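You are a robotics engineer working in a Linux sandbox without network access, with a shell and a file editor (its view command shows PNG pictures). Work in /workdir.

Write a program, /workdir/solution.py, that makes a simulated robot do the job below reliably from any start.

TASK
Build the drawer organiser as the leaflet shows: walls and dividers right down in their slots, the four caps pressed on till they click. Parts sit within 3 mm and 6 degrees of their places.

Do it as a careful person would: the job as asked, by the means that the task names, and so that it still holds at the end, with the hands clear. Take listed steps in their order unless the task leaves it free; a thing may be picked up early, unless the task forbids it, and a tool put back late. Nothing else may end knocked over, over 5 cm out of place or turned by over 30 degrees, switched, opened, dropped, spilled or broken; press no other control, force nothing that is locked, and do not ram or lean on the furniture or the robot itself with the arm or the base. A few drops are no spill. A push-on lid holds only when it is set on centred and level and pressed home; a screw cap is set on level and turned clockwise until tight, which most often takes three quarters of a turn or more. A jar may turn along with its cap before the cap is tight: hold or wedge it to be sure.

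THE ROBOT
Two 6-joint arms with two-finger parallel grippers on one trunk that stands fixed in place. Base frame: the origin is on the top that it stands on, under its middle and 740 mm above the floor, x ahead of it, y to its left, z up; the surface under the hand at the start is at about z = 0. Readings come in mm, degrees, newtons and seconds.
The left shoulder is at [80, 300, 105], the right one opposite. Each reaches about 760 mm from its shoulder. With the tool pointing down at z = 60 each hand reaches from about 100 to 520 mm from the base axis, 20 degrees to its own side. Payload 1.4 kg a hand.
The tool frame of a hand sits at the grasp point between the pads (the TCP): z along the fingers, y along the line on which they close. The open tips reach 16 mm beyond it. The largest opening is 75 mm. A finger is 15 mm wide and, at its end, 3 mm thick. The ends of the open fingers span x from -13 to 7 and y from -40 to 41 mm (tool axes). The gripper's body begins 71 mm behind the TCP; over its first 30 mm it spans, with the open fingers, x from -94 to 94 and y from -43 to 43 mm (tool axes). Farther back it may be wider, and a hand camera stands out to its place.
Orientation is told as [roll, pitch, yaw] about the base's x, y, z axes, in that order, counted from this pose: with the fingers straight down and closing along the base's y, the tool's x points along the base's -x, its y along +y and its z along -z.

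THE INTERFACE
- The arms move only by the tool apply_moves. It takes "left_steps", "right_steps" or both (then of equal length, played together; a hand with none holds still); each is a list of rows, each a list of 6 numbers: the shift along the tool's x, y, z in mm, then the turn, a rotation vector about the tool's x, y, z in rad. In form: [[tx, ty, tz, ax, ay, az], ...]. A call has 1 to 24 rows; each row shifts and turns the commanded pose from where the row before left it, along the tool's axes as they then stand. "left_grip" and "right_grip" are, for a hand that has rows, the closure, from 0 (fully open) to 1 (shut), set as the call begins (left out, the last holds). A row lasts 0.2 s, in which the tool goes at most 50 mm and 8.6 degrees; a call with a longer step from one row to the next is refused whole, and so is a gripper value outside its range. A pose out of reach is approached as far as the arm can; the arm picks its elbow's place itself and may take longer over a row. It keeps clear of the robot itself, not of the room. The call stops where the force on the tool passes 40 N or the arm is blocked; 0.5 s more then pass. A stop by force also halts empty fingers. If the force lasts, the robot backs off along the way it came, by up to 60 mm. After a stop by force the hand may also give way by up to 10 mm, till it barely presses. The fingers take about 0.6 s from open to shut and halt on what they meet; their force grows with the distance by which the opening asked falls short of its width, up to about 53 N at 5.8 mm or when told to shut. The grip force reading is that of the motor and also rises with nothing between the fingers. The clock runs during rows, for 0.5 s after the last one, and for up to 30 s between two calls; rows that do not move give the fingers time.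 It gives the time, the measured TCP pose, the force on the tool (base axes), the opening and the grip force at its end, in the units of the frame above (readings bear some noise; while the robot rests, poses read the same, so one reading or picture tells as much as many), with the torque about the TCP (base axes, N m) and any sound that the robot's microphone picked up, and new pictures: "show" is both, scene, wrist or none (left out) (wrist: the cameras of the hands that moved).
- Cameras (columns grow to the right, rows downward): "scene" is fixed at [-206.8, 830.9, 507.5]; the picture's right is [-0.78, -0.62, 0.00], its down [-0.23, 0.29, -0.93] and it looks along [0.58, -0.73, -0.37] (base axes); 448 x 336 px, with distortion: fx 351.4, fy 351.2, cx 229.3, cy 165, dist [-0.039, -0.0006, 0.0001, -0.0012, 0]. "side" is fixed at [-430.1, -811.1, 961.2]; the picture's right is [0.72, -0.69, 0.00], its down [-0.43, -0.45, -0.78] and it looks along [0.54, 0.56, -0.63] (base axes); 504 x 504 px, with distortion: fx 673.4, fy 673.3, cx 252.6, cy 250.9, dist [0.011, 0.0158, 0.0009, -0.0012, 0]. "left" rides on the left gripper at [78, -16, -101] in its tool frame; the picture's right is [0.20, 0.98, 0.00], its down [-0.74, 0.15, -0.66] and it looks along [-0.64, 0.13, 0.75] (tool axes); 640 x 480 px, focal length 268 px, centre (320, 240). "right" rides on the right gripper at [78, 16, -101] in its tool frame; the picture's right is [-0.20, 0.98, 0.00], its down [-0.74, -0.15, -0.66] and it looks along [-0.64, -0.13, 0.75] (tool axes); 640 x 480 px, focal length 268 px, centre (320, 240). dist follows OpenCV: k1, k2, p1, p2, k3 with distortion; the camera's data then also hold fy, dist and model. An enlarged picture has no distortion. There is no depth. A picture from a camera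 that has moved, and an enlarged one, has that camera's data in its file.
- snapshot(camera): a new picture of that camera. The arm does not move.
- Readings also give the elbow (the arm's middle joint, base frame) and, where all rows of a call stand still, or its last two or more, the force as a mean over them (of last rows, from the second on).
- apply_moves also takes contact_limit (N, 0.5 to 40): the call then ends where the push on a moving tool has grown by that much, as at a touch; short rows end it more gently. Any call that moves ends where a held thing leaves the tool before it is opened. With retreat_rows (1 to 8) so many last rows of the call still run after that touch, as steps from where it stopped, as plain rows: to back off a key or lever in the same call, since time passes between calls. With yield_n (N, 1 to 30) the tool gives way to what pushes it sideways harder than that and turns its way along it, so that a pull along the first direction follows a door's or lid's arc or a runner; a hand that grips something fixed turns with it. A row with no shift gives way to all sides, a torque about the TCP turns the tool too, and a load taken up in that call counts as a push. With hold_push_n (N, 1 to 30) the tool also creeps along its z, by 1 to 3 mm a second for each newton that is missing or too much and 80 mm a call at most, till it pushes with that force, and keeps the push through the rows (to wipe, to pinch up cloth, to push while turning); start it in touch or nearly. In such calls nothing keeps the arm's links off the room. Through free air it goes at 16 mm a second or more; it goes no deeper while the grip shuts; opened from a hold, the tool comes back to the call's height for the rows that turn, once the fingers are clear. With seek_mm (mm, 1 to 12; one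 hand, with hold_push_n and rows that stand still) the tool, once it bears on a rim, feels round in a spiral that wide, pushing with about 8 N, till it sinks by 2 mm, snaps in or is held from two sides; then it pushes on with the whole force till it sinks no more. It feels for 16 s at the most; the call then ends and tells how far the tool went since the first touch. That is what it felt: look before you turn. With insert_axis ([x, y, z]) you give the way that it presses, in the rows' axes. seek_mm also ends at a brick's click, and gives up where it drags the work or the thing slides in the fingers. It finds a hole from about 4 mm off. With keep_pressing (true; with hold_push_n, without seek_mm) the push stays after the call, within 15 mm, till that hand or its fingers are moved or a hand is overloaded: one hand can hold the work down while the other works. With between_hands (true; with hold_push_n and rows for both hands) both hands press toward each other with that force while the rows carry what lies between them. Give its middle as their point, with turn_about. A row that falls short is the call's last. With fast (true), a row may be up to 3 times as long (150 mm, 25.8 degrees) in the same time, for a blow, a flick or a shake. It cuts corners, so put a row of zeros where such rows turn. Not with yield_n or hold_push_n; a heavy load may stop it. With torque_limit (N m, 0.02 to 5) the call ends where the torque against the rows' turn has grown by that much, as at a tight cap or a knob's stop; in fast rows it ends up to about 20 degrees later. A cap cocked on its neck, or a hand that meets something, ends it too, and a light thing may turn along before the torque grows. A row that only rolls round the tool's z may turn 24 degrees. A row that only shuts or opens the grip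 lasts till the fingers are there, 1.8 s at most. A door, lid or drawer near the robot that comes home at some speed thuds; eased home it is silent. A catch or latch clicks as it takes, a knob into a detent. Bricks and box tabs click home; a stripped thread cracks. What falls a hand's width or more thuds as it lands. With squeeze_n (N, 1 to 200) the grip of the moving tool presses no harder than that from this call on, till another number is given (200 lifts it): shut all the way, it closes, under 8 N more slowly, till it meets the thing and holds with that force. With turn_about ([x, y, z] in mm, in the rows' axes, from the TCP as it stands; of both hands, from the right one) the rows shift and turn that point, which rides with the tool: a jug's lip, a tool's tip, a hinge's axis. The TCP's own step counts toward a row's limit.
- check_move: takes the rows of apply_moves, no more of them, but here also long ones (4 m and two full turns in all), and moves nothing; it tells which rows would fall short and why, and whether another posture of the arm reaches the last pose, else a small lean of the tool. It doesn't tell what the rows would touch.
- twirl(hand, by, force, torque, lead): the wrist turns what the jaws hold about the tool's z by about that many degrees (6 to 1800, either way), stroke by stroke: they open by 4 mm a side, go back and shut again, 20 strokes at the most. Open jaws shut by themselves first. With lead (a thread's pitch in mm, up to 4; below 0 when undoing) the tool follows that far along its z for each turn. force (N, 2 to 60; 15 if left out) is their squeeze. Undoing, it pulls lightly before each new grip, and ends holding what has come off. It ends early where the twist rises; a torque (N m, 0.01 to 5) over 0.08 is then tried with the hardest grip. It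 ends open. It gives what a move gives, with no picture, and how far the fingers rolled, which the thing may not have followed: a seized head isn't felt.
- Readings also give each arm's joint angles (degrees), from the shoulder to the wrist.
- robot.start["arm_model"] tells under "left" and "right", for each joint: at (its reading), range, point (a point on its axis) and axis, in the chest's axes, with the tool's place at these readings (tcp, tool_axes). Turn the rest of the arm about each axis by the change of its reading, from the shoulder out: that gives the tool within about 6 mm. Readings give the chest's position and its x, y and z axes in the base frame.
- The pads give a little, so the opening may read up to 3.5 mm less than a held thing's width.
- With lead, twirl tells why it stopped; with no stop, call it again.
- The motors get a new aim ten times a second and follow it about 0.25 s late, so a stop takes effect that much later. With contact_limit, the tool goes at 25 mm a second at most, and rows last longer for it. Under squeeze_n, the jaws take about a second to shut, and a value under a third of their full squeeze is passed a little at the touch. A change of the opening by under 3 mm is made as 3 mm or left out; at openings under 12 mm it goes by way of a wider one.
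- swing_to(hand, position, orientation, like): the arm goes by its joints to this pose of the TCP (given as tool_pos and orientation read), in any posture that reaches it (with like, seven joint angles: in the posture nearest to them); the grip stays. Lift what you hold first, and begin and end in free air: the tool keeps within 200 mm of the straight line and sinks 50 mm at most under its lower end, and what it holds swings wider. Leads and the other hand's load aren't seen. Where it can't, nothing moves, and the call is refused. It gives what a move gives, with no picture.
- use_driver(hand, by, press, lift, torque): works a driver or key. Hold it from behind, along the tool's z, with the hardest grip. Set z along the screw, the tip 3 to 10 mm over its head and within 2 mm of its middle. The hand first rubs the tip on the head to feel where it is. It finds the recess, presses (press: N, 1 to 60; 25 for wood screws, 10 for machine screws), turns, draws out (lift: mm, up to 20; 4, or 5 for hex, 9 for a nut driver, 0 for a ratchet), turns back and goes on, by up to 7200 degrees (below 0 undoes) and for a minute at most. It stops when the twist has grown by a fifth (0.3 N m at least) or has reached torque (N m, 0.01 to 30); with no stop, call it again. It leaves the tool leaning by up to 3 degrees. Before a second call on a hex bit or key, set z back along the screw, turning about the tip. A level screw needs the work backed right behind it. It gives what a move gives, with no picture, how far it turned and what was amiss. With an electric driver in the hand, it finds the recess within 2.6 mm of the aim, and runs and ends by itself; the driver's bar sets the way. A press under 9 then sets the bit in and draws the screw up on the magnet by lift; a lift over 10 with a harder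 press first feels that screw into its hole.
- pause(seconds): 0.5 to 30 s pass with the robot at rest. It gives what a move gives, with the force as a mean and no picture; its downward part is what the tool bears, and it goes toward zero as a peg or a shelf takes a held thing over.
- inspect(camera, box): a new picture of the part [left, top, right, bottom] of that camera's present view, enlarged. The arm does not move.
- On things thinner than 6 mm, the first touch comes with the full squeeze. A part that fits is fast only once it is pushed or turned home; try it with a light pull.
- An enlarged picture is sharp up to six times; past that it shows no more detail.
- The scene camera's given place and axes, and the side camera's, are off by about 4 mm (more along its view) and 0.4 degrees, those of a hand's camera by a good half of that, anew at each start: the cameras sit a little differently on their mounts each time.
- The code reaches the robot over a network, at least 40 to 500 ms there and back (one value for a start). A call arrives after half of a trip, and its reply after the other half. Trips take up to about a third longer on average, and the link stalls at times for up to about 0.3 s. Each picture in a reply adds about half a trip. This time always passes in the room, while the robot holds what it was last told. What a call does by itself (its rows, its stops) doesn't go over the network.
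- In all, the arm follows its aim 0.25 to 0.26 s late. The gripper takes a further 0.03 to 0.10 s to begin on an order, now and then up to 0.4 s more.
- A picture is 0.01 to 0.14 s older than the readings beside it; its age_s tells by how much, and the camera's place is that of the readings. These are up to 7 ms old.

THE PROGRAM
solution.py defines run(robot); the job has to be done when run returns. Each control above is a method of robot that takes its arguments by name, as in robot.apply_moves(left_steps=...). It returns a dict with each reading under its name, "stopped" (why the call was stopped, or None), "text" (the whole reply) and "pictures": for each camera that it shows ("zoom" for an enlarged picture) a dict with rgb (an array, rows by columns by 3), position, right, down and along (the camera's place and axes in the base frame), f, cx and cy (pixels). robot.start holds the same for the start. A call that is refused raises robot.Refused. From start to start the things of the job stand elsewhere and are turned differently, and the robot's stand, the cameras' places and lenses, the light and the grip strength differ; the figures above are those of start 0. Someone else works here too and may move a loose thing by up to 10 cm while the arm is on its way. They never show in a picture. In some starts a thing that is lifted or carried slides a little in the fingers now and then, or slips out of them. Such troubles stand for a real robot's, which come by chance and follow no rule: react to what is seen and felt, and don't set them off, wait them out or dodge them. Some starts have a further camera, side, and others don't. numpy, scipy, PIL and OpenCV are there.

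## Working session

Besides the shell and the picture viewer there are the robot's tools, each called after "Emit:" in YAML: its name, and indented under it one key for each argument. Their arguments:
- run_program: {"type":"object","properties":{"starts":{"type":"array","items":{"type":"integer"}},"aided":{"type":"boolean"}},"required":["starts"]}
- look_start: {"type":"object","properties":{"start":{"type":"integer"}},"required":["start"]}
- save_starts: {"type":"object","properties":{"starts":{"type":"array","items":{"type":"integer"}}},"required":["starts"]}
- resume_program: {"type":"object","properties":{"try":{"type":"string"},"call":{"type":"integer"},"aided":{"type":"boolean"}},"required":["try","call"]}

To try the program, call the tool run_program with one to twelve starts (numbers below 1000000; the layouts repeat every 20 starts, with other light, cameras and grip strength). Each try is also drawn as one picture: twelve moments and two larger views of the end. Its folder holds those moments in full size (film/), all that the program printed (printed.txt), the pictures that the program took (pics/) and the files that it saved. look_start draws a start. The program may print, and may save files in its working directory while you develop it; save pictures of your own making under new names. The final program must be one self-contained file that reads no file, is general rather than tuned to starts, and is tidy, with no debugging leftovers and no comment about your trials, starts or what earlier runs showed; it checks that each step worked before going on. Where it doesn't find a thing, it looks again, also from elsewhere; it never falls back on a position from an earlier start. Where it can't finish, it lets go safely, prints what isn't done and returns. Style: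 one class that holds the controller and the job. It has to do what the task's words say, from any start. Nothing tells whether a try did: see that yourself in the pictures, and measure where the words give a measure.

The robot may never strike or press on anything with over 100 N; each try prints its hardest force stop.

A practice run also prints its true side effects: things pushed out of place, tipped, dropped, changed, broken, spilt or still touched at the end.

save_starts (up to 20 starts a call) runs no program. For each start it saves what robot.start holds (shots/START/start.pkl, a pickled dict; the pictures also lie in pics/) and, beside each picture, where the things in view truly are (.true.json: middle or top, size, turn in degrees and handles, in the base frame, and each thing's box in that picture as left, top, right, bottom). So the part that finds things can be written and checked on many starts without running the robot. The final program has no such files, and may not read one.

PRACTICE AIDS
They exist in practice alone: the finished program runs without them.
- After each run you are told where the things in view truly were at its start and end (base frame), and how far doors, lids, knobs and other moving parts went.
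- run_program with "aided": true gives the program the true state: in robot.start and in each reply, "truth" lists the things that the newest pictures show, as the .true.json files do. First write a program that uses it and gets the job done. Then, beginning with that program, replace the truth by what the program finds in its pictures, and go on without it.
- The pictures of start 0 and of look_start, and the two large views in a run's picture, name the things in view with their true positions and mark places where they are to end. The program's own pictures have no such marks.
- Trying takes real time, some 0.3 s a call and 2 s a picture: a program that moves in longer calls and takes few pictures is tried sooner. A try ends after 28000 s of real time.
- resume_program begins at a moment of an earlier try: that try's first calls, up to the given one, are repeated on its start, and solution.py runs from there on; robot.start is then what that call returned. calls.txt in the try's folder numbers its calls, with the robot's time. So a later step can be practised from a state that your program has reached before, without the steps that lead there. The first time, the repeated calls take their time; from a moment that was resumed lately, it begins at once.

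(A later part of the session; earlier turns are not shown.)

```bash
cd /workdir/dev/src; cat c_vision.py c_z_find.py
```

```text
# ---------------------------------------------------------------------------------------------
# Matching shapes to pictures

FINGER_HULL = np.array([(x, thickness * outer, z) for outer in (0, 1) for x, z, thickness in (
    (5.5, 16, 3), (-7, 16, 3), (6.5, -10, 8), (-31, -10, 8), (-45, -25, 13), (6.5, -52, 24),
    (-70, -52, 24), (6.5, -68, 27))])


def make_view(picture, camera, hand, opening, tint=None):
    """A hand camera's picture. free masks the gripper out; between does so for what it holds.
    tint is the table's chroma in this camera."""
    image = cv2.GaussianBlur(np.float32(picture["rgb"]), (0, 0), .8)
    view = Record(image=image, focal=picture["f"], pose=CAMERA[hand], hand=hand, tint=tint,
                  distances=None, gold=None,
                  centre=np.array([picture["cx"], picture["cy"]]) - .5,
                  free=np.zeros(image.shape[:2], np.uint8))
    zoom = view.focal / 268
    view.free[2:-2, 2:-2] = 1
    near, far = (project(view, (FINGER_HULL + [0, opening / 2, 0]) * [1, side * SIDE[hand], 1])[0]
                 for side in (-1, 1))
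    body = np.array(square(225, 100, 0, 0, 200))[:, :2] * zoom + view.centre
    for outline in (body, near, far):
        view.between = view.free.copy()
        hull = cv2.convexHull(np.int32(outline))
        cv2.fillPoly(view.free, [hull], 0)
        cv2.polylines(view.free, [hull], True, 0, int(4 + 6 * zoom))
    view.pose = camera
    return view


def mask_out(view, spheres, limit):
    """Masks the spheres that are nearer than limit."""
    pixels, depths = project(view, spheres[:, :3])
    for pixel, depth, radius in zip(pixels, depths, spheres[:, 3]):
        if 1.5 * radius < depth < limit and norm(pixel - view.centre) < 3 * view.focal:
            for mask in (view.free, view.between):
                cv2.circle(mask, np.int32(pixel).tolist(), int((radius + 1) * view.focal / depth), 0, -1)


def of_held(view):
    return Record(**{**vars(view), "free": view.between, "distances": None, "gold": None})


def project(view, points):
    local = (points - view.pose[:3, 3]) @ view.pose[:3, :3]
    depth = np.maximum(local[..., 2], 1)
    return local[..., :2] / depth[..., None] * view.focal + view.centre, depth


def on_level(view, pixels, z):
    """Where the rays through these pixels meet the level z."""
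    flat = (np.asarray(pixels, float) - view.centre) / view.focal
    rays = np.concatenate([flat, np.ones_like(flat[..., :1])], -1) @ view.pose[:3, :3].T
    return view.pose[:3, 3] + rays * (z - view.pose[2, 3]) / np.minimum(rays[..., 2:], -1e-3)


def pixel_index(view, columns, rows):
    height, width = view.free.shape
    return (np.clip(rows + .5, 0, height - 1).astype(np.int32) * width
            + np.clip(columns + .5, 0, width - 1).astype(np.int32))


def look_up(view, layer, points):
    pixels = project(view, points)[0]
    return layer.ravel()[pixel_index(view, pixels[..., 0], pixels[..., 1])]


def edge_distances(view):
    """For eight directions, each pixel's distance to the next edge that runs that way."""
    if view.distances is None:
        dx, dy = (cv2.Sobel(view.image, cv2.CV_32F, *order) / 8 for order in ((1, 0), (0, 1)))
        xx, xy, yy = (cv2.GaussianBlur((a * b).sum(2), (0, 0), .7)
                      for a, b in ((dx, dx), (dx, dy), (dy, dy)))
        across, size = np.arctan2(2 * xy, xx - yy) / 2, np.hypot(2 * xy, xx - yy) ** .5
        crest = cv2.Canny(np.int16(100 * size * np.cos(across)), np.int16(100 * size * np.sin(across)),
                          1, 1, L2gradient=True) > 0
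        contrast = size / (view.image.mean(2) + 30)
        crest &= (contrast > max(.015, 2.5 * np.median(contrast))) & (view.free > 0)
        way = across / np.pi * 8 + 4
        view.distances = np.stack([np.uint8(np.minimum(255, 4 * cv2.distanceTransform(
            np.uint8(~(crest & (np.abs((way - k + 4) % 8 - 4) < 1))), cv2.DIST_L2, 3)))
            for k in range(8)]).ravel()
    return view.distances


def support(views, shape, poses, slack):
    """For each pose, the share of the shape's edges that lie within about slack mm of an edge."""
    points, directions, shows = sight_table(shape)
    hits = count = 0
    for view in views:
        local = np.float32(inverse(view.pose) @ poses)
        eye = inverse(local)[:, :3, 3] - shape.middle
        seen = shows[(eye @ COMPASS.T).argmax(1)]
        which, point = np.nonzero(seen)
        x, y, z = ((local[:, k, :3] @ points.T + local[:, k, 3:])[seen] for k in range(3))
        dx, dy, dz = ((local[:, k, :3] @ directions.T)[seen] for k in range(3))
        z = np.maximum(z, 1)
        x, y, focal = x / z, y / z, float(view.focal)
        way = np.rint(np.arctan2(dy - y * dz, dx - x * dz) * (8 / np.pi)).astype(np.int32) & 7
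        index = pixel_index(view, x * focal + float(view.centre[0]), y * focal + float(view.centre[1]))
        miss = edge_distances(view)[way * view.free.size + index] / np.maximum(5, 4 * slack * focal / z)
        free = view.free.ravel()[index]
        hits = hits + np.bincount(which, free / (1 + miss * miss), len(poses))
        count = count + np.bincount(which, .15 + .85 * free, len(poses))
    return hits / count


def climb(score, poses, middle, spread, slack, keep=12, brood=60, rounds=6):
    """Improves the best poses by random steps that shrink; returns them, best first."""
    random = np.random.default_rng(0)
    poses = poses[np.argsort(-score(poses, slack))[:keep]]
    for shrink in .62 ** np.arange(rounds):
        steps = random.normal(size=(len(poses), brood, spread.shape[1])) @ spread.T * shrink
        steps[:, 0] = 0
        centres = pose(position=carry(poses, middle[None]))
        trials = (centres @ twist(steps.reshape(-1, 6)).reshape(-1, brood, 4, 4)
                  @ inverse(centres) @ poses[:, None])
        scores = score(trials.reshape(-1, 4, 4), slack * shrink).reshape(-1, brood)
        poses, scores = trials[np.arange(len(poses)), scores.argmax(1)], scores.max(1)
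    order = np.argsort(-scores)
    return poses[order], scores[order]


def visible_edges(view, shape, T, others=()):
    """Indices of the shape's edge points that the view shows."""
    points = carry(T, shape.points)
    index = np.flatnonzero(look_up(view, view.free, points))
    eye = view.pose[None, :3, 3]
    index = index[in_sight(shape, index, carry(inverse(T), eye))]
    for other, where in others:
        back = inverse(where)
        index = index[~blocked(carry(back, eye), carry(back, points[index]), other.boxes)]
    return index


def edge_offsets(view, pixels, normals, reach):
    """Looks along each normal for edges; returns their offsets and how clear they are."""
    steps = np.arange(-reach - 2, reach + 3)
    along = np.c_[normals[:, 1], -normals[:, 0]][:, None, None] * np.arange(-2, 3)[:, None]
    grid = np.float32(pixels[:, None, None] + steps[:, None, None] * normals[:, None, None] + along)
    patch = cv2.remap(view.image, grid.reshape(len(pixels), -1, 2), None, cv2.INTER_LINEAR,
                      borderMode=cv2.BORDER_REPLICATE).reshape(len(pixels), -1, 5, 3)
    profile = patch.mean(2)
    slope = norm(profile[:, 2:] - profile[:, :-2]) / 2
    before, here, after = slope[:, :-2], slope[:, 1:-1], slope[:, 2:]
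    peak = np.clip((before - after) / (2 * np.minimum(before - 2 * here + after, -1e-6)), -.5, .5)
    slant = norm(patch[:, 2:-2, 4] - patch[:, 2:-2, 0]) / 4
    contrast = np.maximum(here - 1.5 * slant, 0) / (profile[:, 2:-2].mean(2) + 30)
    clear = contrast ** 2 / (contrast ** 2 + .02 ** 2)
    return steps[2:-2] + peak, np.where((here > before) & (here >= after), clear, 0)


def refine(views, shape, T, spread, others=(), reaches=(6, 4, 3, 2, 2)):
    """Fits the pose to the edges; spread's columns are the expected twists about its middle."""
    start, middle = T, middle_of(shape, T)
    state = np.zeros(spread.shape[1])
    shown = [(view, visible_edges(view, shape, T, others)) for view in views]
    for reach in reaches:
        information, pull, hits, count = np.zeros((6, 6)), np.zeros(6), 0, 0
        for view, index in shown:
            if len(index) < 3:
                continue
            points = carry(T, shape.points[index])
            pixels, depth = project(view, points)
            along = project(view, points + .1 * shape.directions[index] @ T[:3, :3].T)[0] - pixels
            normals = np.c_[-along[:, 1], along[:, 0]] / (norm(along)[:, None] + 1e-9)
            offsets, weights = edge_offsets(view, pixels, normals, reach)
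            near = 1 / (1 + (offsets / (.35 * reach)) ** 2)
            best = np.arange(len(index)), (weights * near).argmax(1)
            offsets, weights, near = offsets[best], weights[best], near[best]
            planes = np.c_[normals * view.focal, -(normals * (pixels - view.centre)).sum(1)]
            rows = planes @ view.pose[:3, :3].T / depth[:, None]
            rows = np.c_[rows, np.cross(points - middle - spread[:3] @ state, rows)]
            # The points of one edge share an error of about 0.1 mm.
            trust, owners = weights * near ** 2, shape.owners[index]
            trust /= 1 + np.bincount(owners, trust)[owners] * (.1 * view.focal / depth) ** 2
            information += rows.T @ (rows * trust[:, None])
            pull += rows.T @ (trust * offsets)
            hits += (weights * (np.abs(offsets) < 1.2)).sum()
            count += len(index)
        state += np.linalg.solve(spread.T @ information @ spread + np.eye(len(state)),
                                 spread.T @ pull - state)
        T = twist(spread @ state, middle) @ start
    return Record(pose=T, quality=hits / max(count, 1), count=count, information=information,
                  strain=norm(state))


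def locate(views, shape, T, spread, others=()):
    """Like refine, after a search over all of the spread."""
    middle = middle_of(shape, T)
    size = norm(norm(spread[:3])) + .6 * shape.radius * norm(norm(spread[3:]))
    steps = np.random.default_rng(0).normal(size=(int(np.clip(300 * size, 300, 4000)), spread.shape[1]))
    poses, _ = climb(lambda poses, slack: support(views, shape, poses, slack),
                     twist(steps @ spread.T, middle) @ T, shape.middle, spread / 2, size / 4,
                     rounds=5 if size < 6 else 8)
    fits = [refine(views, shape, start, spread, others) for start in (T, poses[0])]
    return max(fits, key=lambda fit: fit.quality)


def doubts(x, y, z, roll, pitch, yaw, frame=EYE):
    """A spread from the doubts, in mm and degrees, along and about the axes of frame."""
    return block_diag(frame[:3, :3], frame[:3, :3] * RAD) * [x, y, z, roll, pitch, yaw]


def chroma(view):
    """Log brightness, blueness and greenness."""
    red, green, blue = np.moveaxis(np.log(view.image + 8), 2, 0)
    return np.dstack([green, blue - red, 2 * green - red - blue])


def table_colours(view):
    ground = on_level(view, np.dstack(np.meshgrid(range(0, 640, 4), range(0, 480, 4))), 0)
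    return chroma(view)[::4, ::4][(view.free[::4, ::4] > 0)
                                  & (np.abs(ground[..., :2] - [350, 0]) < [250, 500]).all(-1)]


def goldness(view):
    _, blue, green = np.moveaxis(chroma(view) - view.tint, 2, 0)
    gold = np.float32(np.clip((green - blue / 2 - .15) / .45, 0, 1))
    return cv2.morphologyEx(gold, cv2.MORPH_CLOSE, cv2.getStructuringElement(cv2.MORPH_ELLIPSE, (7, 7)))


def showing(view, kind):
    """The view in which this kind is matched: caps are glossy, so only their colour is used."""
    if kind != "cap":
        return view
    if view.gold is None:
        view.gold = Record(**{**vars(view), "image": np.dstack([100 + 20 * goldness(view)] * 3),
                              "distances": None})
    view.gold.pose = view.pose
    return view.gold


def cover(views, layers, points, poses):
    """For each pose, the mean of the views' layers where the points fall."""
    points = carry(np.float32(poses), np.float32(points))
    return np.mean([look_up(view, layer, points).mean(-1) for view, layer in zip(views, layers)], 0)


def soften(view, mask, blur):
    """The mask as a smooth layer that is undecided where the view shows nothing."""
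    return cv2.GaussianBlur(np.float32(np.where(view.free, mask, .5)), (0, 0), blur)



# ---------------------------------------------------------------------------------------------
# Finding things

TABLE = np.array([(130, -620), (680, 620)])


def on_table(count, random):
    """Random upright poses all over the table."""
    return shift(*random.uniform(*TABLE, (count, 2)).T) @ turn("z", random.uniform(-180, 180, count))


def in_batches(score, poses, *arguments):
    return np.concatenate([score(poses[i:i + 4000], *arguments) for i in range(0, len(poses), 4000)])


def panel_colour(view):
    """Where the view shows wood that is darker and warmer than the table's."""
    bright, blue, _ = np.moveaxis(chroma(view) - view.tint, 2, 0)
    return (blue < -.13) | ((bright < -.45) & (blue < .1))


def find_rack(views, rack, load, room, random):
    """The fit of a loaded rack, wherever the room is free."""
    shape = joined([(rack, EYE)] + [(SHAPES[kind], T) for kind, T in load])
    tops = shape.points[shape.points[:, 2] > 60]
    tops = tops[random.choice(len(tops), 50)] - [0, 0, 4]
    layers = [soften(view, panel_colour(view), 3) for view in views]
    poses = on_table(120000, random)
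    poses = poses[clearance(room, poses, np.array([(0, 0, 30, 50)]), False) > 0]
    colour = in_batches(lambda poses: cover(views, layers, tops, poses), poses)
    poses, _ = climb(lambda poses, slack: support(views, shape, poses, slack),
                     poses[np.argsort(-colour)[:4000]], shape.middle, doubts(12, 12, 0, 0, 0, 3), 6, 24, 40)
    moves = np.array([shift(x, y) @ turn("z", yaw) for x, y, yaw in product(
        (-30, 0, 30), (-94, -47, 0, 47, 94), (0, 180))])
    poses, _ = climb(lambda poses, slack: support(views, shape, poses, slack), poses[0] @ moves,
                     shape.middle, doubts(8, 2, 0, 0, 0, .5, poses[0]), 4, 30, 30)
    # Walls are yellower than dividers, which tells which way round the second rack stands.
    tones = [soften(view, .5 + (chroma(view) - view.tint)[..., 2], 1) for view in views]
    first, last = (cover(views, tones, np.linspace((-70, 0, 50), (70, 0, 50), 20), poses[:1] @ T)[0]
                   for _, T in (load[0], load[-1]))
    flip = turn("z", 180 * (first < last and load[0][0] == "short wall"))
    return refine(views, shape, poses[0] @ flip, doubts(2, 2, .5, .2, .2, .5))


def find_leaflet(views, random):
    """The pose of the leaflet's stand, or None."""
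    def paper(view):
        bright, blue, _ = np.moveaxis(chroma(view) - view.tint, 2, 0)
        return cv2.blur(np.float32((blue > .17) & (bright > -.12)), (9, 9)) > .25

    layers = [soften(view, paper(view), 4) for view in views]
    middle = SHEET.points.mean(0)
    inside, outside = (middle + (SHEET.points[::3] - middle) * scale for scale in (.92, 1.1))

    def score(poses, _=0):
        return cover(views, layers, inside, poses) - cover(views, layers, outside, poses)

    poses = shift(60) @ on_table(20000, random)
    poses, scores = climb(score, poses[np.argsort(-in_batches(score, poses))[:20]], middle,
                          doubts(25, 25, 0, 0, 0, 8), 0)
    if scores[0] > .1:
        return locate(views, SHEET, poses[0], doubts(15, 5, .5, .2, .2, 2, poses[0])).pose
    return None


def own_colour(view, kind):
    """Where the view shows this kind's colour."""
    if kind not in SMALL:
        return panel_colour(view)
    if kind == "cap":
        return goldness(view) > .6
    bright, blue, _ = np.moveaxis(chroma(view) - view.tint, 2, 0)
    return (bright < -.4) & (blue - .4 * bright > .36) & (blue > -.12)


def find_spots(views, kind, room):
    """Where the views agree on this kind's colour outside the room's solids; best first."""
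    heights = (8, 16, 26, 38, 50) if kind == "post" else (5, 12, 18, 24)
    grid = np.float32(np.stack(np.meshgrid(*(np.arange(*ends, 5) for ends in TABLE.T), heights), -1))
    points = grid.reshape(-1, 3)
    votes, voters = np.zeros((2, len(points)))
    for view in views:
        layer = cv2.blur(np.float32(own_colour(view, kind)), (5, 5))
        free = look_up(view, view.free, points)
        votes, voters = votes + free * look_up(view, layer, points), voters + free
    index = np.flatnonzero((votes > 1.2) & (votes > .3 * voters))
    index = index[gaps_at(room, points[index]) > 0]
    points, voters = points[index], voters[index]
    for view in views:
        voters -= hidden(room, view.pose[None, :3, 3], points) * look_up(view, view.free, points)
    share = np.minimum(votes[index], voters) / (voters + .5)
    spots = []
    while len(points) and len(spots) < 12:
        near = norm(points[:, None] - points) < 12 if len(points) < 3000 else np.eye(len(points), dtype=bool)
        best = (near @ (share ** 4)).argmax()
        if share[near[best]].max() < .5:
            break
        spots.append(np.average(points[near[best]], 0, share[near[best]] ** 4))
        keep = norm(points - spots[-1]) > (30 if kind == "post" else 20)
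        points, share = points[keep], share[keep]
    return spots


def likeness(views, kind, room):
    """A score for poses of a post or cap outside the room's solids, from its edges and its colour."""
    shape, shown = OUTLINES[kind], [showing(view, kind) for view in views]
    layers = [soften(view, own_colour(view, kind), view.focal / 150) for view in views]
    low, high = shape.solids[0]
    body = np.array(list(product(*np.linspace(low + 1.5, high - 1.5, 3).T)) + [(0, 0, -5)] * 3)
    core = np.append((low + high) / 2, 0)[None]

    def score(poses, slack):
        sunk = (np.maximum(-3 - carry(poses, body)[..., 2].min(1), 0)
                - 8 * clearance(room, poses, core, False, 0))
        return (support(shown, shape, poses, slack) / (1 + sunk / 5)
                * np.maximum(cover(views, layers, body, poses) - .3, .01))
    return score


def mean_pose(poses, middle):
    centre = carry(poses[0], middle[None])[0]
    return twist(untwist(poses @ inverse(poses[0]), centre).mean(0), centre) @ poses[0]


def decide(views, kind, poses, ways, others):
    """The best fit from these poses. Its margin tells how much more speaks for it than for the
    part lying there any of these other ways round."""
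    best = max((judge(views, kind, T, others) for T in poses), key=lambda fit: fit.evidence)
    fits = sorted([best] + [judge(views, kind, best.pose @ way, others) for way in ways],
                  key=lambda fit: -fit.evidence)
    fits[0].margin = fits[0].evidence - fits[1].evidence
    return fits[0]


def ways_round(shape, yaws):
    body = shape.solids[0].mean(0)
    return np.array([shift(*body) @ turn("x", over) @ turn("z", yaw) @ shift(*-body)
                     for over, yaw in product((0, 180), yaws)])


def find_small(views, kind, centre, others, random):
    """The fit of a post or cap that lies anyhow near centre."""
    shape, count = SHAPES[kind], 5000
    faces = np.array([EYE, turn("x", 90), turn("x", 90), turn("x", 180)])[random.integers(4, size=count)]
    turns = np.vstack([turn("z", random.uniform(0, 360, count)) @ faces
                       @ turn("z", 90 * random.integers(4, size=count)),
                       pose(Rotation.random(count, random_state=random).as_matrix())])
    middles = centre + random.normal(size=(2 * count, 3)) * (10 if kind == "post" else 4)
    poses = pose(position=middles) @ turns @ shift(*-shape.middle)
    score, ways = likeness(views, kind, make_room(others)), ways_round(shape, (0, 90, 180, 270))
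    poses, _ = climb(score, poses, shape.middle, doubts(4, 4, 4, 12, 12, 12), 5, 60, 40, 3)
    poses, _ = climb(score, poses, shape.middle, doubts(2, 2, 2, 6, 6, 6), 2.5, 12, 60, 4)
    poses, _ = climb(score, (poses[:4, None] @ ways).reshape(-1, 4, 4), shape.middle,
                     doubts(2, 2, 2, 3, 3, 3), 2, 32, 40, 5)
    fit = decide(views, kind, poses[:3], ways[1:] if kind == "post" else ways[4:5], others)
    fit.colour = score(fit.pose[None], 1e3)[0] + .3
    if kind == "cap":
        fit.pose = fit_each(views, shape, fit.pose, others).pose
    return fit


def find_panel(views, kind, guesses, others, random):
    """The fit of a panel that lies anyhow, most likely at or below one of the guessed poses."""
    shape, room, count = SHAPES[kind], make_room(others), 80000
    layers = []
    for view in views:
        layer = np.float32(panel_colour(view))
        for solid, T in ((solid, T) for other, T in others for solid in other.solids):
            corners = carry(T, corners_of(solid))
            pixels, depths = project(view, corners)
            if corners[:, 2].max() > 50 and depths.min() > 30:
                cv2.fillPoly(layer, [cv2.convexHull(np.int32(pixels))], .55)
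        layers.append(soften(view, layer, view.focal / 100))
    low, high = shape.solids[0]
    face = np.array(list(product(np.linspace(low[0] + 8, high[0] - 8, 8), [0], (7, 27.5, 48))))

    def colour(poses):
        gap = clearance(room, poses, np.c_[face, np.full(len(face), 2)], False, 1)
        sunk = np.maximum(-2 - carry(poses, face)[..., 2].min(1), 0)
        return np.maximum(cover(views, layers, face, poses) - .2, .01) / (1 + sunk / 5) / (1.3 - .3 * gap)

    def score(poses, slack):
        return support(views, shape, poses, slack) * colour(poses) ** .5

    middles = np.c_[random.uniform(*TABLE, (count, 2)), 3 + random.exponential(18, count)]
    middles[::2, :2] = middle_of(shape, guesses[0])[:2] + random.normal(size=(count // 2, 2)) * 60
    rolls = random.choice([-90, 90], count) + random.normal(size=count) * random.choice([4, 15, 60], count)
    poses = (pose(position=middles) @ turn("z", random.uniform(0, 360, count))
             @ turn("y", random.normal(size=count) * random.choice([2, 10], count))
             @ turn("x", rolls) @ shift(*-shape.middle))
    poses = poses[np.argsort(-in_batches(colour, poses))[:3000]]
    nearby = [T @ twist(random.normal(size=(400, 6)) @ doubts(15, 4, 8, 5, 3, 2).T) for T in guesses]
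    poses, _ = climb(score, np.vstack([poses, guesses, *nearby]), shape.middle,
                     doubts(9, 9, 6, 5, 5, 4), 7, 40, 50, 4)
    ways = ways_round(shape, (0, 180) if len(ALIKE[kind]) == 1 else (0,))
    poses, _ = climb(score, (poses[:8, None] @ ways).reshape(-1, 4, 4), shape.middle,
                     doubts(4, 4, 3, 2, 2, 1.5), 3, 16, 60, 6)
    fit = decide(views, kind, poses[:3], ways[1:], others)
    fit.colour = colour(fit.pose[None])[0] + .3
    return fit


def peg_evidence(view, T):
    """How much it speaks for a cap's pose that its near face looks smooth, or shows the peg."""
    eye = carry(inverse(T), view.pose[None, :3, 3])[0]
    facing = (eye[2] - 4.5) / norm(eye)
    face = np.array(list(product(np.arange(-6, 6.1), np.arange(-6, 6.1), [9 * (facing > 0)])))
    points, shown = carry(T, face), showing(view, "cap")
    gold = look_up(view, shown.image[..., 0] * view.free, points) > 108
    if abs(facing) < .45 or gold.mean() < .97:
        return 0
    pixels = np.float32(project(view, points)[0]).reshape(13, 13, 2)
    patch = np.log(cv2.remap(view.image[..., 1], pixels, None, cv2.INTER_LINEAR) + 8)
    rough = np.std(patch - cv2.GaussianBlur(patch, (0, 0), 2.5))
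    return 20 * np.clip(np.log(rough / .04 + 1e-3), -1, 1) * -np.sign(facing)


def fit_each(views, shape, T, others):
    """Fits the pose to all views, and then to each, since they may disagree a little."""
    T = refine(views, shape, T, doubts(1.5, 1.5, 1.5, 2, 2, 2), others, (8, 5, 3)).pose
    fits = [refine([view], shape, T, doubts(1, 1, 1, .5, .5, .5), others, (6, 4, 2, 2)) for view in views]
    hits, count = sum(fit.quality * fit.count for fit in fits), sum(fit.count for fit in fits)
    poses = np.array([fit.pose for fit in fits if fit.count * len(fits) >= count / 4])
    return Record(pose=mean_pose(poses, shape.middle), each=fits, quality=hits / max(count, 1),
                  count=count, evidence=hits - .3 * count)


def judge(views, kind, T, others):
    fit = fit_each([showing(view, kind) for view in views], OUTLINES[kind], T, others)
    if kind == "cap":
        fit.evidence += sum(peg_evidence(view, each.pose) for view, each in zip(views, fit.each))
    return fit
```

```bash
cd /workdir/dev/src; cat d_grasps.py e_state.py
```

```text
# ---------------------------------------------------------------------------------------------
# Room for the hand, and ways to hold each kind of part

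FINGER = np.array([(x, r, z, r) for z, r, low, high, count in (
    (14.5, 1.5, -6.5, 4, 4), (10, 2, -10, 4, 4), (5, 2.5, -14, 3.5, 4), (-1, 3, -19, 3, 5),
    (-8, 4, -24, 2.5, 5), (-17, 5.5, -30, 1, 5), (-28, 7.5, -39, -1, 4), (-40, 10, -50, -3.5, 4),
    (-55, 12, -93, -5.5, 6)) for x in np.linspace(low, high, count)])
PALM = np.array([(x, y, -73, 12) for x in np.linspace(-90, -4, 5) for y in (-33, -11, 11, 33)]
                + [(-44, 0, z, 38) for z in (-105, -135, -165)] + [(15, 0, -120, 14), (45, 0, -120, 14)])
PAD = np.array([(x, 0, z) for x in (-5.5, -2.5, .5, 3.5) for z in np.arange(-9.5, 16, 3)])
PAD_CELL = 9.0  # mm^2 of pad for each of its points


def hand_spheres(hand, opening):
    """Rows of x, y, z and radius in the tool's frame."""
    finger = FINGER + [0, opening / 2, 0, 0]
    return np.vstack([finger, finger * [1, -1, 1, 1], PALM, [82, -16 * SIDE[hand], -105, 20]])


def dots(shape):
    """Spheres of no size along the shape's edges."""
    return np.pad(shape.points[::3], ((0, 0), (0, 1)))


def make_room(pieces):
    """The solids of (shape, pose) pairs, ready for distance queries."""
    return Record(frames=np.array([inverse(T @ shift(*box.mean(0))) for shape, T in pieces
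                                   for box in shape.solids], np.float32).reshape(-1, 4, 4),
                  halves=np.array([(box[1] - box[0]) / 2 for shape, _ in pieces
                                   for box in shape.solids], np.float32).reshape(-1, 3))


def clearance(room, poses, spheres, table=True, enough=40):
    """For each pose, the least gap between the spheres and the room's solids or the table."""
    centres, radii = carry(np.float32(poses), np.float32(spheres[:, :3])), np.float32(spheres[:, 3])
    least = np.minimum((centres[..., 2] - radii).min(-1) if table else enough, enough) + 0 * poses[:, 0, 0]
    if not len(poses):
        return least
    low, high = centres.min((0, 1)), centres.max((0, 1))
    for frame, half in zip(room.frames, room.halves):
        middle = inverse(frame)[:3, 3]
        reach = np.abs(frame[:3, :3]).T @ half + radii.max() + enough
        if (middle + reach > low).all() and (middle - reach < high).all():
            x, y, z = (np.abs(centres @ frame[k, :3] + frame[k, 3]) - half[k] for k in range(3))
            gap = (np.sqrt(np.maximum(x, 0) ** 2 + np.maximum(y, 0) ** 2 + np.maximum(z, 0) ** 2)
                   + np.minimum(np.maximum(np.maximum(x, y), z), 0))
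            least = np.minimum(least, (gap - radii).min(-1))
    return least


def gaps_at(room, points):
    """How far each point is from the room's solids."""
    return clearance(room, pose(position=points), np.zeros((1, 4)), False)


def hidden(room, eyes, targets):
    """Whether one of the room's solids lies between each eye and its target."""
    out = np.zeros(np.broadcast_shapes(eyes.shape, targets.shape)[:-1], bool)
    for frame, half in zip(room.frames, room.halves):
        out |= blocked(carry(frame, eyes), carry(frame, targets), np.array([[-half, half]]))
    return out


def sphere_gaps(fixed, poses, spheres):
    """For each pose, the least gap between the spheres, moved by it, and the fixed ones."""
    fixed, spheres, gaps = np.float32(fixed), np.float32(spheres), [np.zeros(0)]
    for first in range(0, len(poses), 200):
        centres = carry(np.float32(poses[first:first + 200]), spheres[:, :3])
        squares = ((centres ** 2).sum(-1)[..., None] + (fixed[:, :3] ** 2).sum(-1)
                   - 2 * centres @ fixed[:, :3].T)
        gaps.append((np.sqrt(np.abs(squares)) - spheres[:, 3:] - fixed[:, 3]).min((1, 2)))
    return np.concatenate(gaps)


def behind_spheres(spheres, eyes, targets):
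    """Whether one of the spheres lies between each eye and its target."""
    ways, centres = np.float32(eyes - targets), np.float32(spheres[:, :3] - targets[:, None])
    along = np.einsum("etk,tsk->ets", ways / norm(ways)[..., None], centres)
    return ((along > 0) & (along < norm(ways)[..., None])
            & ((centres ** 2).sum(-1) - along ** 2 < spheres[:, 3] ** 2)).any(-1)


def widths(kind, grasps):
    """How wide the part is between the pads."""
    return np.ptp(SHAPES[kind].solids, (0, 1))[np.abs(grasps[..., :3, 1]).argmax(-1)]


def grasp_family(kind, frames, spots, tilts, wanted):
    """Tool poses in the part's frame that close along the y of the frames, on spots of their x
    and z, with the cost of each grip; wanted is the pad area that holds well."""
    shape = SHAPES[kind]
    poses = np.array([frame @ shift(x, 0, z) @ turn("y", tilt) @ DOWN @ shift(z=-11)
                      for (x, z), frame, tilt in product(spots, frames, tilts)])
    boxes, inner = shape.solids if kind in SMALL else shape.boxes, widths(kind, poses[0]) / 2 - 2
    pads = np.array([carry(poses, PAD + [0, side * inner, 0])[:, :, None] for side in (-1, 1)])
    area = PAD_CELL * ((pads > boxes[:, 0]) & (pads < boxes[:, 1])).all(-1).any(-1).sum(-1).min(0)
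    palm = clearance(make_room([(shape, EYE)]), poses, hand_spheres("left", 0)[2 * len(FINGER):], False)
    lever = norm((carry(poses, np.array([[0, 0, 5]]))[:, 0] - shape.middle)[:, :2])
    keep = (area > .5 * wanted) & (palm > 6)
    return poses[keep], (3 * np.maximum(0, 1 - area / wanted) + (lever / 70) ** 2)[keep]


def make_grasps(kind):
    """Posts and caps are taken by their sides or their ends; panels by their faces or their edges."""
    if kind in SMALL:
        heights, wanted = ((12, 22, 32, 42), 230) if kind == "post" else (np.arange(0, 10, 1.5), 110)
        ends = shift(*SHAPES[kind].middle) @ turn("x", (-90, 90))
        families = [(turn("z", (0, 90, 180, 270)), product([0], heights), range(-180, 180, 10), wanted),
                    (ends, [(0, 0), (3, 0), (-3, 0), (0, 3), (0, -3)], range(-180, 180, 15), .75 * wanted)]
    else:
        along, sides = np.arange(-105, 106, 15), turn("z", (0, 180))
        along = along[np.abs(along) < SHAPES[kind].radius - 15]
        flat = [shift(z=27.5) @ turn("x", over) @ side for over in (-90, 90) for side in sides]
        families = [(sides, product(along, (28, 38)), range(-60, 61, 10), 280),
                    (sides, product(along[::2], [17]), range(140, 221, 20), 280),
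                    (flat, product(along[np.abs(along) < 65], (1.5, 3.5, 5, 6.5)), range(-45, 46, 15), 70)]
    poses, costs = zip(*(grasp_family(kind, *family) for family in families))
    return Record(poses=np.vstack(poses), cost=np.concatenate(costs))


def way_out(tools):
    """The steepest direction in which open fingers can slide off what lies between them."""
    way = [0, 0, 1] - tools[..., 2, 1, None] * tools[..., :3, 1] - .01 * tools[..., :3, 2]
    return way / norm(way)[..., None]


def squared(hold, shape):
    """The hold once the pads have turned the part flat against them and centred it."""
    face = hold[:3, np.abs(hold[1, :3]).argmax()]
    middle = middle_of(shape, hold)
    return twist(np.r_[0, -middle[1], 0, np.cross(face * np.sign(face[1]), [0, 1, 0])], middle) @ hold


def apart(shape, A, B):
    """The farthest that a point of the shape lies apart in two poses."""
    return norm(carry(A, shape.points) - carry(B, shape.points)).max(-1)


GRASPS = {kind: make_grasps(kind) for kind in PLACES}


# The robot's own feet and its camera mast.
ROBOT = block_shape(*([(15, y - 40, 0), (105, y + 40, 150)] for y in (-300, 300)),
                    *([(15, y - 105, 0), (105, y + 105, 10)] for y in (-300, 300)),
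                    [(-60, -60, 0), (90, 60, 130)], [(-60, -40, 0), (50, 40, 400)])
REST = np.array([55, -25, 105, 70, 0, 0])
MIRROR = {"left": np.ones(6), "right": np.array([-1, 1, 1, 1, -1, -1])}

# Joint angles of the left arm from which it sees the middle of the table, and all of its half.
CALIBRATION_POSES = np.array([(-20, 3, 78, 70, -30, 102), (-42, 10, 76, 78, -20, 105),
                              (-45, -15, 110, 78, 0, 0), (-70, 0, 75, 76, 42, -102),
                              (-28, -10, 82, 80, 33, -95)])
OVERVIEW_POSES = np.array([(5, -10, 82, 80, 33, -95), (-28, -10, 82, 80, 33, -95),
                           (-20, 3, 78, 70, -30, 102), (10, -8, 85, 75, -28, 105),
                           (35, -8, 85, 75, -28, 105)])

# The tallest that small things stand, the space that the organiser will fill, and the space
# that counts as taken before it has been seen.
CLUTTER = 76
SITE = block_shape([(-135, -100, 0), (135, 100, CLUTTER)])
UNSEEN = block_shape([(120, -700, 0), (800, 700, CLUTTER)], [(480, -700, 0), (800, 700, 290)])

# How far a hand stands off to look at what it will grip, and what a regrip costs in a plan.
STAND_OFF = 38
SET_DOWN, HANDOVER, DETOUR = 4, 7, 25

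# How many moves in a row may pass without a part going in.
PATIENCE = 24

LEAN = 10
DITHER = np.array([(0, 0), (1.3, 0), (-1.3, 0), (0, 0), (0, 1.3), (0, -1.3),
                   (0, 0), (-1.6, 1), (1.6, -1), (0, 0), (-1.6, -1), (1.6, 1)])


def make_part(kind, T, state="loose"):
    """state is loose, held, placed or lost; hold is the part's pose in the tool's frame, and
    place that in the bottom's."""
    return Record(kind=kind, shape=SHAPES[kind], pose=T, state=state, hold=None, place=None,
                  sure=True, checked=False, sought=False, clicked=False, failures=0, pushes=0)


class Builder:
    """Keeps track of the arms and the parts, and does the job."""

    def __init__(self, robot):
        self.robot = robot
        self.random = np.random.default_rng(0)
        self.arms = {}
        for index, hand in enumerate(SIDE):
            reading = tool_reading(robot.start, hand)
            self.arms[hand] = Record(command=reading, joints=solve_joints(hand, reading), play=np.zeros(6),
                                     opening=robot.start[hand + "_grip_width"], tint=None, part=None,
                                     slots=np.arange(36) + 36 * index)
        # The filter's state: both arms' calibrations, then the bottom's x, y and yaw.
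        self.state = np.zeros(75)
        self.doubt = np.diag(np.r_[ARM_DOUBT, ARM_DOUBT, 0, 0, 0] ** 2)
        self.parts = []
        self.racks = []
        self.fixtures = []
        self.assembly = SHAPES["bottom"]
        self.aim = None
        self.shaken = False
        self.snaps = 0

    # -----------------------------------------------------------------------------------------
    # Where the hands truly are

    def joint_errors(self, hand, joints):
        arm = self.arms[hand]
        state = self.state[arm.slots]
        return (state[OFFSET] + state[SAG] * weight_levers(hand, joints) + state[PLAY] * arm.play
                + state[LOCAL])

    def foot(self, hand):
        state = self.state[self.arms[hand].slots][FOOT]
        return twist(state * [1, 1, 1, RAD, RAD, RAD], np.array([60, 300 * SIDE[hand], 0]))

    def frames(self, hand, joints=None):
        joints = self.arms[hand].joints if joints is None else joints
        foot = self.foot(hand)
        return [foot @ frame for frame in links(hand, joints + self.joint_errors(hand, joints))]

    def tool(self, hand, joints=None):
        return self.frames(hand, joints)[-1]

    def mount(self, hand):
        return CAMERA[hand] @ twist(self.state[self.arms[hand].slots][MOUNT] * [1, 1, 1, RAD, RAD, RAD])

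    def joints_for(self, hand, tool):
        """The joint readings at which the tool truly has this pose."""
        joints = solve_joints(hand, inverse(self.foot(hand)) @ tool)
        return joints - self.joint_errors(hand, joints)

    def bottom(self):
        x, y, yaw = self.state[-3:]
        return shift(x, y) @ turn("z", yaw)

    def note_joints(self, hand, joints):
        """Follows the backlash, and lets the local part of the calibration fade with travel."""
        arm = self.arms[hand]
        travel, arm.joints = joints - arm.joints, joints
        arm.play = np.clip(arm.play + travel / .1, -1, 1)
        slots, fade = arm.slots[LOCAL], np.exp(-np.abs(travel) / 8)
        self.state[slots] *= fade
        self.doubt[slots] *= fade[:, None]
        self.doubt[:, slots] *= fade
        self.doubt[slots, slots] += (1 - fade ** 2) * ARM_DOUBT[LOCAL] ** 2

    def unsettle(self, distance, degrees):
        """Allows for the bottom having been moved."""
        self.doubt[-3:, -3:] += np.diag([distance, distance, degrees]) ** 2

    def sensitivity(self, hand):
        """How the bottom seems to twist about its middle, seen from this hand, per unit of state."""
        arm, frames = self.arms[hand], self.frames(hand)
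        middle = middle_of(self.assembly, self.bottom())
        joints = jacobian(frames, middle)
        out = np.zeros((6, len(self.state)))
        out[:, arm.slots] = -np.hstack([
            joints, joints * weight_levers(hand, arm.joints), joints * arm.play, joints,
            screws(frames[-1] @ self.mount(hand), middle), screws(shift(60, 300 * SIDE[hand]), middle)])
        out[:, -3:] = screws(shift(*self.state[-3:-1]), middle)[:, [0, 1, 5]]
        return out, middle

    def calibrate(self, views):
        """Updates the filter from views of the assembly, all taken where one hand now stands."""
        hand = views[0].hand
        slope, middle = self.sensitivity(hand)
        floor = doubts(.1, .1, .1, .02, .02, .02) ** 2
        spread = np.linalg.cholesky(slope @ self.doubt @ slope.T + floor)
        start, size = self.bottom(), norm(norm(spread[:3])) + 150 * norm(norm(spread[3:]))
        if size > 4:
            trials = twist(self.random.normal(size=(3000, 6)) @ spread.T, middle) @ start
            start = climb(lambda poses, slack: support(views, self.assembly, poses, slack),
                          trials, self.assembly.middle, spread / 2, size / 5, brood=100, rounds=8)[0][0]
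        fit = max((refine(views, self.assembly, start, spread, self.in_hands(), reaches)
                   for reaches in ((6, 4, 3, 2, 2), (14, 10, 7, 5, 3, 2, 2))), key=lambda fit: fit.quality)
        if fit.count < 25 or fit.quality < .4:
            return fit, False
        seen = inverse(views[0].pose) @ fit.pose
        weight = np.linalg.solve(np.eye(6) + fit.information @ floor, fit.information)
        before, mounts = self.state.copy(), {hand: self.mount(hand) for hand in SIDE}
        for _ in range(3):
            slope, middle = self.sensitivity(hand)
            miss = untwist(self.tool(hand) @ self.mount(hand) @ seen @ inverse(self.bottom()), middle)
            gain = self.doubt @ slope.T @ np.linalg.solve(
                np.eye(6) + weight @ slope @ self.doubt @ slope.T, weight)
            self.state = before + gain @ (miss + slope @ (self.state - before))
        self.doubt = self.doubt - gain @ slope @ self.doubt
        self.doubt = (self.doubt + self.doubt.T) / 2
        for view in views:
            view.pose = self.camera(hand)
        for hand, arm in self.arms.items():
            if arm.part:
                arm.part.hold = self.mount(hand) @ inverse(mounts[hand]) @ arm.part.hold
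        return fit, True

    def in_hands(self):
        return [(arm.part.shape, self.tool(hand) @ arm.part.hold) for hand, arm in self.arms.items() if arm.part]

    def spot_bottom(self, view):
        """A rough pose of the bottom from its colour, or None."""
        colours = chroma(view)
        ground = on_level(view, np.dstack(np.meshgrid(range(640), range(480))), 12)
        area = (view.free > 0) & (np.abs(ground[..., :2] - [380, -50]) < [280, 380]).all(-1)
        wood = np.percentile(colours[area], 40, axis=0)
        colours -= wood
        mask = np.uint8(area & (colours[..., 1] > .25) & (np.abs(colours[..., 0] + .15) < .4))
        count, labels, stats, _ = cv2.connectedComponentsWithStats(
            cv2.morphologyEx(mask, cv2.MORPH_OPEN, np.ones((9, 9))))
        if count < 2 or stats[1:, 4].max() < 6000:
            return None
        mask = labels == 1 + stats[1:, 4].argmax()
        layer = soften(view, mask, 4)
        rim = SHAPES["bottom"].points[:240:3] * [1, 1, 0] + [0, 0, 12]
        x, y = (ground[mask][:, :2].mean(0) + self.random.normal(size=(3000, 2)) * 40).T
        poses, scores = climb(
            lambda poses, _: cover([view], [layer], rim * [.9, .87, 1], poses)
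            - cover([view], [layer], rim * [1.1, 1.13, 1], poses),
            shift(x, y) @ turn("z", self.random.uniform(-90, 90, 3000)),
            np.zeros(3), doubts(15, 15, 0, 0, 0, 6), 0)
        return poses[0] if scores[0] > .45 else None

    def place_bottom(self, hand, T):
        """Starts the bottom's pose afresh from where this hand sees it."""
        self.state[-3:] = T[0, 3], T[1, 3], np.degrees(np.arctan2(T[1, 0], T[0, 0]))
        slope = self.sensitivity(hand)[0][[0, 1, 5]]
        follow = np.eye(len(self.state))
        follow[-3:] = np.c_[-np.linalg.solve(slope[:, -3:], slope[:, :-3]), np.zeros((3, 3))]
        self.doubt = follow @ self.doubt @ follow.T
        self.unsettle(5, 2)
```

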